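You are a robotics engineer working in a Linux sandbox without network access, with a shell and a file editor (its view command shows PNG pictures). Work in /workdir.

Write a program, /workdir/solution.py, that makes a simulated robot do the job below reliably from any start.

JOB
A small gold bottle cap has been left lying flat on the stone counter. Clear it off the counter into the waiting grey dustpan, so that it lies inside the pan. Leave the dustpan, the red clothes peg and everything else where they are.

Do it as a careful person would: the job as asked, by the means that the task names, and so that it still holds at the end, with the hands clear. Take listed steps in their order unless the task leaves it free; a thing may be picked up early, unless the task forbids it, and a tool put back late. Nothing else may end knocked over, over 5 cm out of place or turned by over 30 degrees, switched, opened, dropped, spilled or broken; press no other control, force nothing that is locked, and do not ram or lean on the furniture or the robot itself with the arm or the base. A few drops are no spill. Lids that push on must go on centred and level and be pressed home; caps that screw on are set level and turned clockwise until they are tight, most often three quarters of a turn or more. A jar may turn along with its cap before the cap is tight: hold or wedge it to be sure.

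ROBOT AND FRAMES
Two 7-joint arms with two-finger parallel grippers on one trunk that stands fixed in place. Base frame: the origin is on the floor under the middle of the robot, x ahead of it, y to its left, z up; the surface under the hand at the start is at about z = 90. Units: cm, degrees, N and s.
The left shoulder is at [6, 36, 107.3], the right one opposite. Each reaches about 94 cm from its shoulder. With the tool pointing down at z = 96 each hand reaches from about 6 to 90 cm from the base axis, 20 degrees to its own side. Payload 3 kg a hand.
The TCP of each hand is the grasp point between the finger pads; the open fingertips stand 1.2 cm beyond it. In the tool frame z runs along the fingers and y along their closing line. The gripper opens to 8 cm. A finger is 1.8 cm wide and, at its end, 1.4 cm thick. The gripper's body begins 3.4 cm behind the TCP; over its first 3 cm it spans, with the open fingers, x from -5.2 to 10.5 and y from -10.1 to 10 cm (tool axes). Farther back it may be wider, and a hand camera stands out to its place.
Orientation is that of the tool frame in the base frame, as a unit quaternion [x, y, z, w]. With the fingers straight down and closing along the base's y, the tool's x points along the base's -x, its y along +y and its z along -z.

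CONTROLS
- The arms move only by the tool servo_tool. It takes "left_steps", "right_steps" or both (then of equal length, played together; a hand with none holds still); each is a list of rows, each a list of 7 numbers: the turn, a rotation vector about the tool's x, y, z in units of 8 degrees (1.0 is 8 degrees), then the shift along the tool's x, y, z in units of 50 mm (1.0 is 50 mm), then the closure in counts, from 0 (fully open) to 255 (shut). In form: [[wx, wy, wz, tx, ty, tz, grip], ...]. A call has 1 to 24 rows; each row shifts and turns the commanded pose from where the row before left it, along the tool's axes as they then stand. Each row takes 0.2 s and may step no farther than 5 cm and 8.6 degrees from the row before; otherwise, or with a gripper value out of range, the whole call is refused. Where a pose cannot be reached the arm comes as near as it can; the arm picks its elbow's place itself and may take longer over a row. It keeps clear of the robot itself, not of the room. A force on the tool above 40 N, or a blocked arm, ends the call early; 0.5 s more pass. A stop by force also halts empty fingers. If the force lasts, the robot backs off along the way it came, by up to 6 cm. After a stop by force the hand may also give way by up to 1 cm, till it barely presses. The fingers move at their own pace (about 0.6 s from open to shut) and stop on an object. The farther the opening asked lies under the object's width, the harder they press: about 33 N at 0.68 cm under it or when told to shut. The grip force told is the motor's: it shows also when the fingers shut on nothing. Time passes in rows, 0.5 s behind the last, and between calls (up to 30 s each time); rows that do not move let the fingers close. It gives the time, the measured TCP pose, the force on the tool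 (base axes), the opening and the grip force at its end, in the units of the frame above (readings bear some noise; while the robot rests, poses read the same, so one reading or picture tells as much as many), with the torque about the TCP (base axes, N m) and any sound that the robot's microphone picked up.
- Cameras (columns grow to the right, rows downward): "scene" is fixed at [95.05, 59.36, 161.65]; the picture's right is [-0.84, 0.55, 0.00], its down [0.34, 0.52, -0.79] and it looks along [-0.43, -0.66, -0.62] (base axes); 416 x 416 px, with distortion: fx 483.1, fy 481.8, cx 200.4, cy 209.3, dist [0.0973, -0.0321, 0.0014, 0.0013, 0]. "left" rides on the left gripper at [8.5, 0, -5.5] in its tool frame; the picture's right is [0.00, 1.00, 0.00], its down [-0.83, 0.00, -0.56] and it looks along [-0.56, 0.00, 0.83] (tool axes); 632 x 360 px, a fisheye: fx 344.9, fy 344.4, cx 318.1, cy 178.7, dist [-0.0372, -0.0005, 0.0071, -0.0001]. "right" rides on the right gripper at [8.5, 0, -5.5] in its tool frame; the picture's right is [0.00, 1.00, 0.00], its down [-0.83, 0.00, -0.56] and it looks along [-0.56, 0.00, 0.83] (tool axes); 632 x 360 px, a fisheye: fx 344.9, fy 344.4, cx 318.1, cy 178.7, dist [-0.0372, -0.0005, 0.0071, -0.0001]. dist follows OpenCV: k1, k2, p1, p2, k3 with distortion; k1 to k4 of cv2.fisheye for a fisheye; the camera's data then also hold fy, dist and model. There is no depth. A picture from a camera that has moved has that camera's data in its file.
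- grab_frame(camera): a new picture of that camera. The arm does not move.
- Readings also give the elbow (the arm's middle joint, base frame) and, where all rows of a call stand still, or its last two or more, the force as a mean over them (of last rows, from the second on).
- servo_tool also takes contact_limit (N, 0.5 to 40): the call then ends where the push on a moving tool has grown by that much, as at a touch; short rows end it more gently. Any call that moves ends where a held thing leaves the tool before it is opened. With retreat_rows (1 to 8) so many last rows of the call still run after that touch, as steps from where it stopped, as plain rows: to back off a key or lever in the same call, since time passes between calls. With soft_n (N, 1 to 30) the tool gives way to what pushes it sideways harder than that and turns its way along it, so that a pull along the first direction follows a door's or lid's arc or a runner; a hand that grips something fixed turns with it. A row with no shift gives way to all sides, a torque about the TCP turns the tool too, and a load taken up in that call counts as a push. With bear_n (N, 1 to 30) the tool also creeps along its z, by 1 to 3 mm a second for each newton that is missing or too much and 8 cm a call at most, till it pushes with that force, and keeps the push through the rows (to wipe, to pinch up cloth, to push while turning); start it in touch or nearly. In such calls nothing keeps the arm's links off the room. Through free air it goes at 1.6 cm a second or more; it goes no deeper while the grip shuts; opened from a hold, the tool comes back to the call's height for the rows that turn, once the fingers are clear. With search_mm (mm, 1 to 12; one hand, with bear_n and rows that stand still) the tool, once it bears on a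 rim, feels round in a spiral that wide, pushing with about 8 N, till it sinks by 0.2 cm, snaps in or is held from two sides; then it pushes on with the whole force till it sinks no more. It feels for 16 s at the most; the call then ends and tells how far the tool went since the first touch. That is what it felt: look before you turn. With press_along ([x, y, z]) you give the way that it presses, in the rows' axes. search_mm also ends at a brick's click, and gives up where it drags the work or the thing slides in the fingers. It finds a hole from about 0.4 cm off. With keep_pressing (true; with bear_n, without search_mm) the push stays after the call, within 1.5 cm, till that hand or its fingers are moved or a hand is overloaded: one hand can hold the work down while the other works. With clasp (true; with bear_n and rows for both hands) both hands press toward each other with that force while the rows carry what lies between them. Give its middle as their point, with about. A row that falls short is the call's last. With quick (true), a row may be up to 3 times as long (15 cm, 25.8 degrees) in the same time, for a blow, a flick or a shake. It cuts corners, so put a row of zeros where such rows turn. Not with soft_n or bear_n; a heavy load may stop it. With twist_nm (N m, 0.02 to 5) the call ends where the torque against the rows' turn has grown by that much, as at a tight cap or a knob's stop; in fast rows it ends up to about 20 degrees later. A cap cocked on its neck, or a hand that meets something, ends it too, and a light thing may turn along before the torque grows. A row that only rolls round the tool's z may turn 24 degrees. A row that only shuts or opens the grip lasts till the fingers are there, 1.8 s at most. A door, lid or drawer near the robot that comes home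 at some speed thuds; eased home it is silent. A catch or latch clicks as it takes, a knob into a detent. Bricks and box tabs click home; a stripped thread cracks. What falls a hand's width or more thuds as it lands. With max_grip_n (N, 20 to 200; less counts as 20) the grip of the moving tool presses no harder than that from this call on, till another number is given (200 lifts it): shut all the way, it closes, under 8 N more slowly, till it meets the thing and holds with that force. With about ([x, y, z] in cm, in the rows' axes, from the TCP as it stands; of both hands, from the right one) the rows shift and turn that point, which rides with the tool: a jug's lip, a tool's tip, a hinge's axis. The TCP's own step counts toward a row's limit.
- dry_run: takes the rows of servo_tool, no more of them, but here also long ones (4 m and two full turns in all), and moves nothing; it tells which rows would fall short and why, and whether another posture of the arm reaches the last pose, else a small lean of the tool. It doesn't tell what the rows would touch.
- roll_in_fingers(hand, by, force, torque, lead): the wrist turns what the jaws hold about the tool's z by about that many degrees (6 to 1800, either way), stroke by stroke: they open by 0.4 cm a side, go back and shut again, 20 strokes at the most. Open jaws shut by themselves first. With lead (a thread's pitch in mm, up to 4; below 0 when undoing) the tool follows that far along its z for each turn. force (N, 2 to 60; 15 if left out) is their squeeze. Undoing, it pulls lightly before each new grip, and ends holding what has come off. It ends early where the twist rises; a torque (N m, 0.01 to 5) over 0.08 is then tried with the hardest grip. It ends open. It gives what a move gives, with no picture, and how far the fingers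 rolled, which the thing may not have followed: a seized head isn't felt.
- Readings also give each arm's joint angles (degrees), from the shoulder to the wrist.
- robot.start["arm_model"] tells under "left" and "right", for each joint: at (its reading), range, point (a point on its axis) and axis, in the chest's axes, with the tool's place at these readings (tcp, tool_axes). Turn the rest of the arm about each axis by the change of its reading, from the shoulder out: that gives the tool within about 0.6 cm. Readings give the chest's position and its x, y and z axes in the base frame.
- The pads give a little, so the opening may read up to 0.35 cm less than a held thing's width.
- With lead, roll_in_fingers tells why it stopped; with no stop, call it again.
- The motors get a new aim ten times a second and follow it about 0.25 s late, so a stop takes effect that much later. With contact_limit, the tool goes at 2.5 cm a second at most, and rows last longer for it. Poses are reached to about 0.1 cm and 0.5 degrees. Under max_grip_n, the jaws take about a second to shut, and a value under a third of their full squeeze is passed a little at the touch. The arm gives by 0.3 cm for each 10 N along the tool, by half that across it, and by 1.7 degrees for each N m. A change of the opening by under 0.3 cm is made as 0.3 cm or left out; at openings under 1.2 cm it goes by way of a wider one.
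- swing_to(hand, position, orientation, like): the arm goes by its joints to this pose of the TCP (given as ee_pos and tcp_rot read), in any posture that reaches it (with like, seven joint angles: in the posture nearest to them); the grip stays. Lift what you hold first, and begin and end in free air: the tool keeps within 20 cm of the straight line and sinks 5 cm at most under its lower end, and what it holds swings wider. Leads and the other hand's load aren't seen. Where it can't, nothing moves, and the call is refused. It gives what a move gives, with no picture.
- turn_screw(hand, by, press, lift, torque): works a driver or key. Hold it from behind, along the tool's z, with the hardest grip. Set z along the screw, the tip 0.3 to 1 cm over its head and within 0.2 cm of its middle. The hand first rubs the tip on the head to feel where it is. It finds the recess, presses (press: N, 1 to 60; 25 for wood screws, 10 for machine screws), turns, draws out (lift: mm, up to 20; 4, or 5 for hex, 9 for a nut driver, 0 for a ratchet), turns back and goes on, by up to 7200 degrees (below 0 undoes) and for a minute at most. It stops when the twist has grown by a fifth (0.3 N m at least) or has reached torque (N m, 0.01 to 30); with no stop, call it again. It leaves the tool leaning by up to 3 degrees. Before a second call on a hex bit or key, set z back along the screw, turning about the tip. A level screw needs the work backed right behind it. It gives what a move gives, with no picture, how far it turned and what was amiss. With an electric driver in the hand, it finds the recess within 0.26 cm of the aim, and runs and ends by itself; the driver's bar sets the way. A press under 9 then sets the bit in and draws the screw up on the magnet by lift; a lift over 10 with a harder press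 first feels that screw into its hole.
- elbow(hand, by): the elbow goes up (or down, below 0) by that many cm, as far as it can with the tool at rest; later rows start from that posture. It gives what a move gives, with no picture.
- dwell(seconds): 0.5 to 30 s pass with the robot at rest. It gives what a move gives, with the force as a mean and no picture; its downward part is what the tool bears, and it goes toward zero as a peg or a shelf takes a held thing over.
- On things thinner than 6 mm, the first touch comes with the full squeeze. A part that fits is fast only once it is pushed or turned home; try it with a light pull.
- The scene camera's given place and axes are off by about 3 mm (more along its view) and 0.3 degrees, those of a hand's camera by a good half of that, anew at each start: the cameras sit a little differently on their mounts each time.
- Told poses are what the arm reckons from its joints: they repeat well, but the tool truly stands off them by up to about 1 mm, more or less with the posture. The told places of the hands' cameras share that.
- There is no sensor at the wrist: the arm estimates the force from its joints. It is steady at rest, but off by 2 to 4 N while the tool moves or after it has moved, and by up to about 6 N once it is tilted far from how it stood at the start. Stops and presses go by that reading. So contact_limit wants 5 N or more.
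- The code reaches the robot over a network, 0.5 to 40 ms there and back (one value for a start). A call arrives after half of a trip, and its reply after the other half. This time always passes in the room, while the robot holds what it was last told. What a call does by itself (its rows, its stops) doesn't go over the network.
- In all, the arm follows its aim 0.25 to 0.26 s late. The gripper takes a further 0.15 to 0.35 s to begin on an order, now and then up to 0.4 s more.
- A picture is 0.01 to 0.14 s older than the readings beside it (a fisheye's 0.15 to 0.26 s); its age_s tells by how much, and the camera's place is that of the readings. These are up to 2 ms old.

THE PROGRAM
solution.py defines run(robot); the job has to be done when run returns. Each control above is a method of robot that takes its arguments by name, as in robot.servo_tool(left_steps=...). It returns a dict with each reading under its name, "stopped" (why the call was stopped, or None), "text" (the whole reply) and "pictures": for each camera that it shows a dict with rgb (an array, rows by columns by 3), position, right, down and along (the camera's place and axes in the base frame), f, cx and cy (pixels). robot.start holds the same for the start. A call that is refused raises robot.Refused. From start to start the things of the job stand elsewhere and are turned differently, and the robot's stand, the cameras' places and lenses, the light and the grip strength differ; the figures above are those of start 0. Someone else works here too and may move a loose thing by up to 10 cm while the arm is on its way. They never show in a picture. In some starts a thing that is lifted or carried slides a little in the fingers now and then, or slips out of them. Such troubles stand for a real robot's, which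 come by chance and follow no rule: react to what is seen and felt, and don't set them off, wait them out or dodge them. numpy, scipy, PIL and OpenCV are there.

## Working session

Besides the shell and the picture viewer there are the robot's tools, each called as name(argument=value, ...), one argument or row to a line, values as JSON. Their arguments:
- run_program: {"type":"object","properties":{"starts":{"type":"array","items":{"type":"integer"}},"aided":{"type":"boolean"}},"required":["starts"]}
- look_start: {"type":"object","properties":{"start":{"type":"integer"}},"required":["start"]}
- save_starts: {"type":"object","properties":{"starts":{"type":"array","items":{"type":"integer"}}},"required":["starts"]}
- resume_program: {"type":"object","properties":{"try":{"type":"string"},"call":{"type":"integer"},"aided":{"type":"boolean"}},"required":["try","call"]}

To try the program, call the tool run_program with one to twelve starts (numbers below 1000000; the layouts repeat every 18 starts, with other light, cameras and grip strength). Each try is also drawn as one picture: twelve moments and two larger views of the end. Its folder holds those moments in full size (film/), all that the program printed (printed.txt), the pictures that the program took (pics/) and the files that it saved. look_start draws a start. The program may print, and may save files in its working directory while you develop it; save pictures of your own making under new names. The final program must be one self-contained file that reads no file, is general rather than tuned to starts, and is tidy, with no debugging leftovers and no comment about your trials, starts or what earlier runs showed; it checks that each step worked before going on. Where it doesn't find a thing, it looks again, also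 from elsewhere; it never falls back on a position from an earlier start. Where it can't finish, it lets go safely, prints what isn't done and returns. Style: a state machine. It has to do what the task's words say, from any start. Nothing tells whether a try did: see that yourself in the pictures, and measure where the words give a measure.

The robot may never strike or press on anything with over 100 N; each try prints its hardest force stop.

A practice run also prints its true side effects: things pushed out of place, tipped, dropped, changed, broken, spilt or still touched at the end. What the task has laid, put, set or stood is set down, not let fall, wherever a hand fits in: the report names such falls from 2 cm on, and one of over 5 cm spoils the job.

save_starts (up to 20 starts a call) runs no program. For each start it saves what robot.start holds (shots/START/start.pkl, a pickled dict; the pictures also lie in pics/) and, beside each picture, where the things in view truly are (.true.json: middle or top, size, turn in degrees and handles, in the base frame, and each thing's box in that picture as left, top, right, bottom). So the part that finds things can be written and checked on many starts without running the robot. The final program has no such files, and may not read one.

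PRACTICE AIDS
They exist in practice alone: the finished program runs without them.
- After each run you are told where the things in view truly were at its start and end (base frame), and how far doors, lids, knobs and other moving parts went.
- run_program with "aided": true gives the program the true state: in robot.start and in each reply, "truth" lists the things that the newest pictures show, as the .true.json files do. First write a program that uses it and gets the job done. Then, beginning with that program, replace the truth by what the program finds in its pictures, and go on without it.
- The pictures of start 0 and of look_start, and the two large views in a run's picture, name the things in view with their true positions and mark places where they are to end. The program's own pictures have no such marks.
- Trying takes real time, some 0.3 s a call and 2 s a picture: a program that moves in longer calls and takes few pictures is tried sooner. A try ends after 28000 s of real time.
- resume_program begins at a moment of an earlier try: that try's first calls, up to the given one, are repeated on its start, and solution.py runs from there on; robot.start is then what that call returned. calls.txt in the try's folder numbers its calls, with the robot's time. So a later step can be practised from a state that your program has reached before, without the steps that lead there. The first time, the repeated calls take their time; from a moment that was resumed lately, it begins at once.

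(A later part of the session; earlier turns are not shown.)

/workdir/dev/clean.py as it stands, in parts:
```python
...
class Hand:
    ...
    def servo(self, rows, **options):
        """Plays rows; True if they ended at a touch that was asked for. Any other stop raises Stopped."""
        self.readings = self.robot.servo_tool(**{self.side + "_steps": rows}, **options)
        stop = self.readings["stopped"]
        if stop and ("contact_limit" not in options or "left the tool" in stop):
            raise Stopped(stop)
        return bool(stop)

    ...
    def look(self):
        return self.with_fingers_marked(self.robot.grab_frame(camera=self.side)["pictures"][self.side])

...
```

View /workdir/runs/022_start417/film.png

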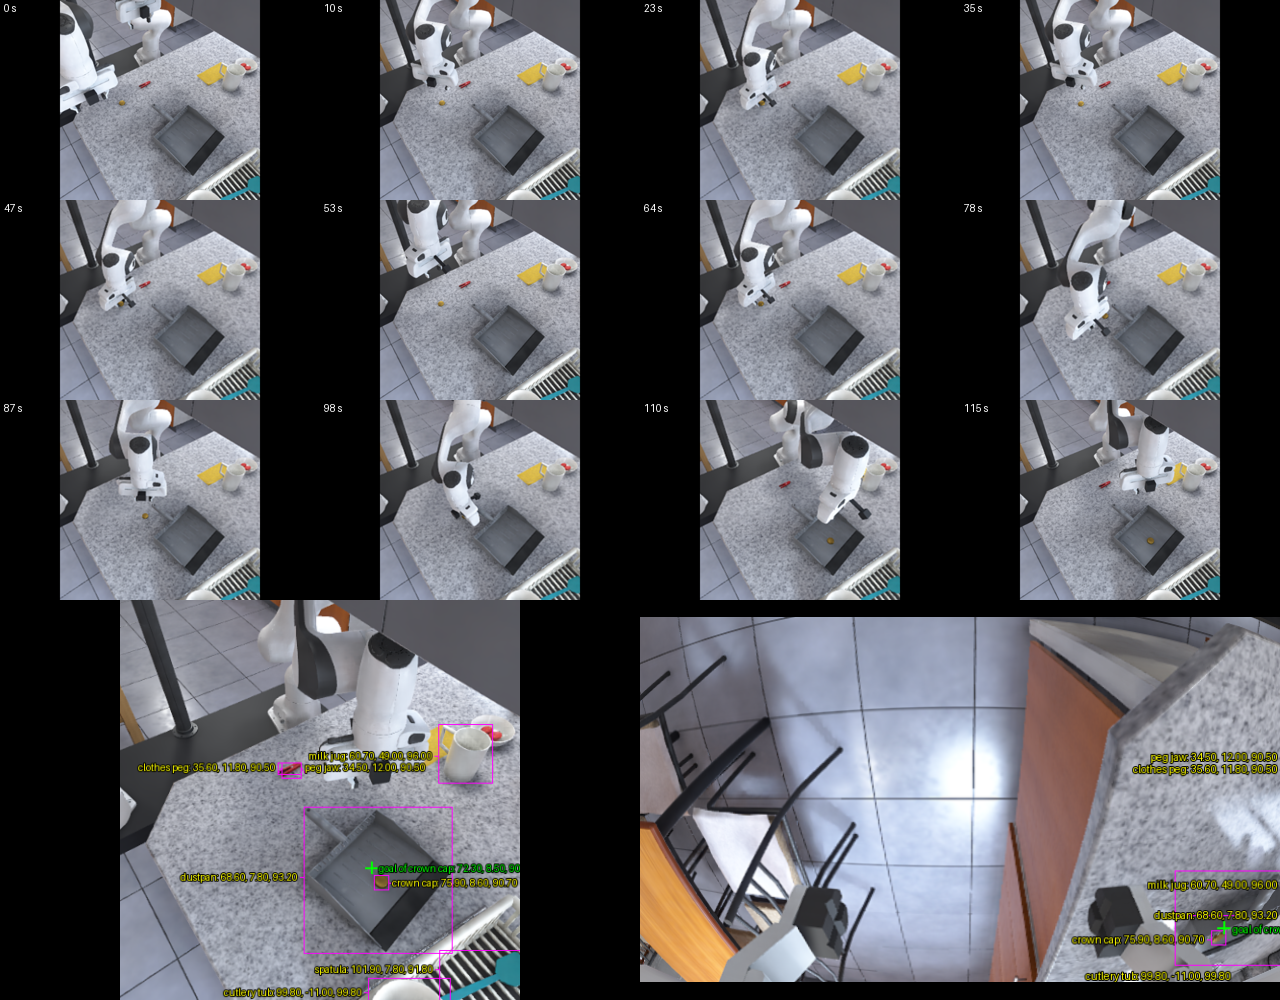

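View /workdir/runs/022_start200/film.png

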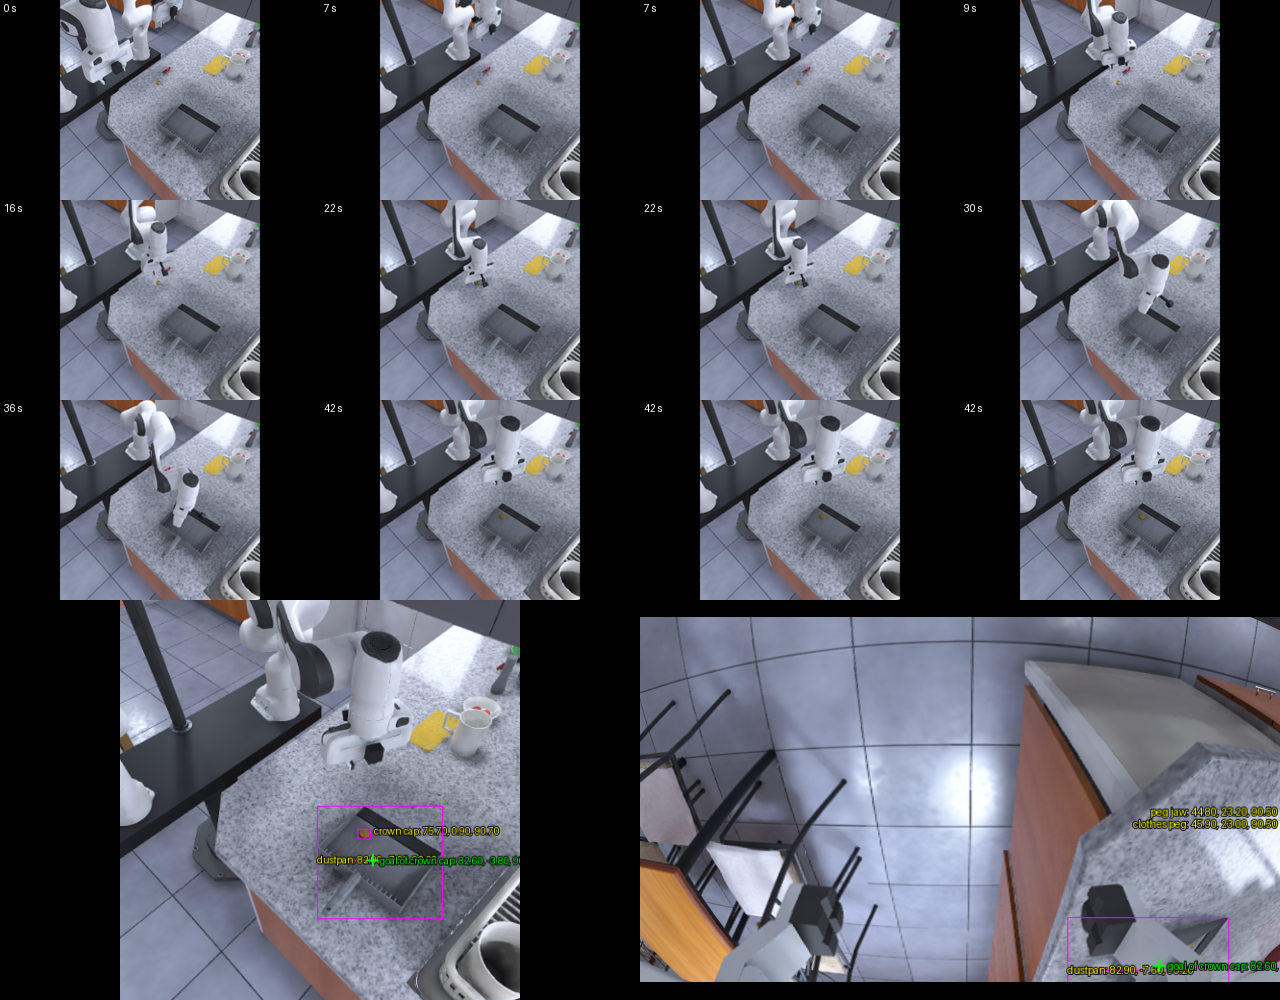

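```bash
cd /workdir; for d in 022_start540 021_start116 022_start121; do echo $d; awk '{printf "%s ",$4}' runs/$d/calls.txt | sed 's/servo_tool/s/g;s/dry_run/d/g;s/grab_frame/g/g;s/dwell/DWELL/g'; echo; done
```

```text
022_start540
s s s d d s g g d s s g s s g s s d d s DWELL s s g g d d s g g d s s g s s g s s d d s s DWELL s s g g s g 
021_start116
s s s d d s g d s s g s s g s s d d s DWELL s s g g d d s g d s s g s s g s s d d s g d s s s s s g 
022_start121
s s s d d s g d s s g s s g s s DWELL s s g g d d s g d s s g s s g s s d d s g d s s s s s g 
```

View /workdir/runs/022_start540/film.png

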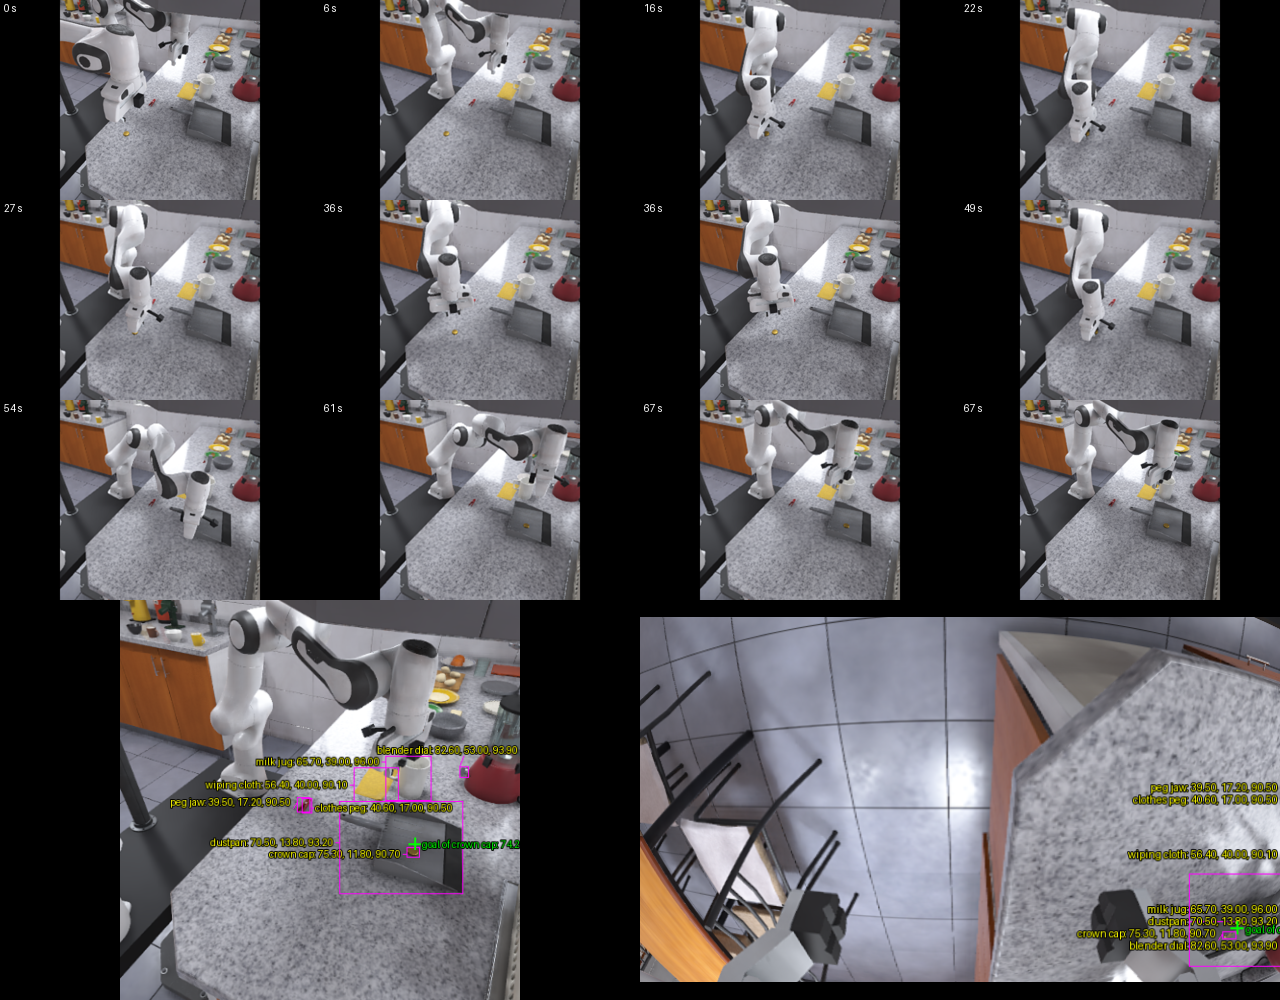

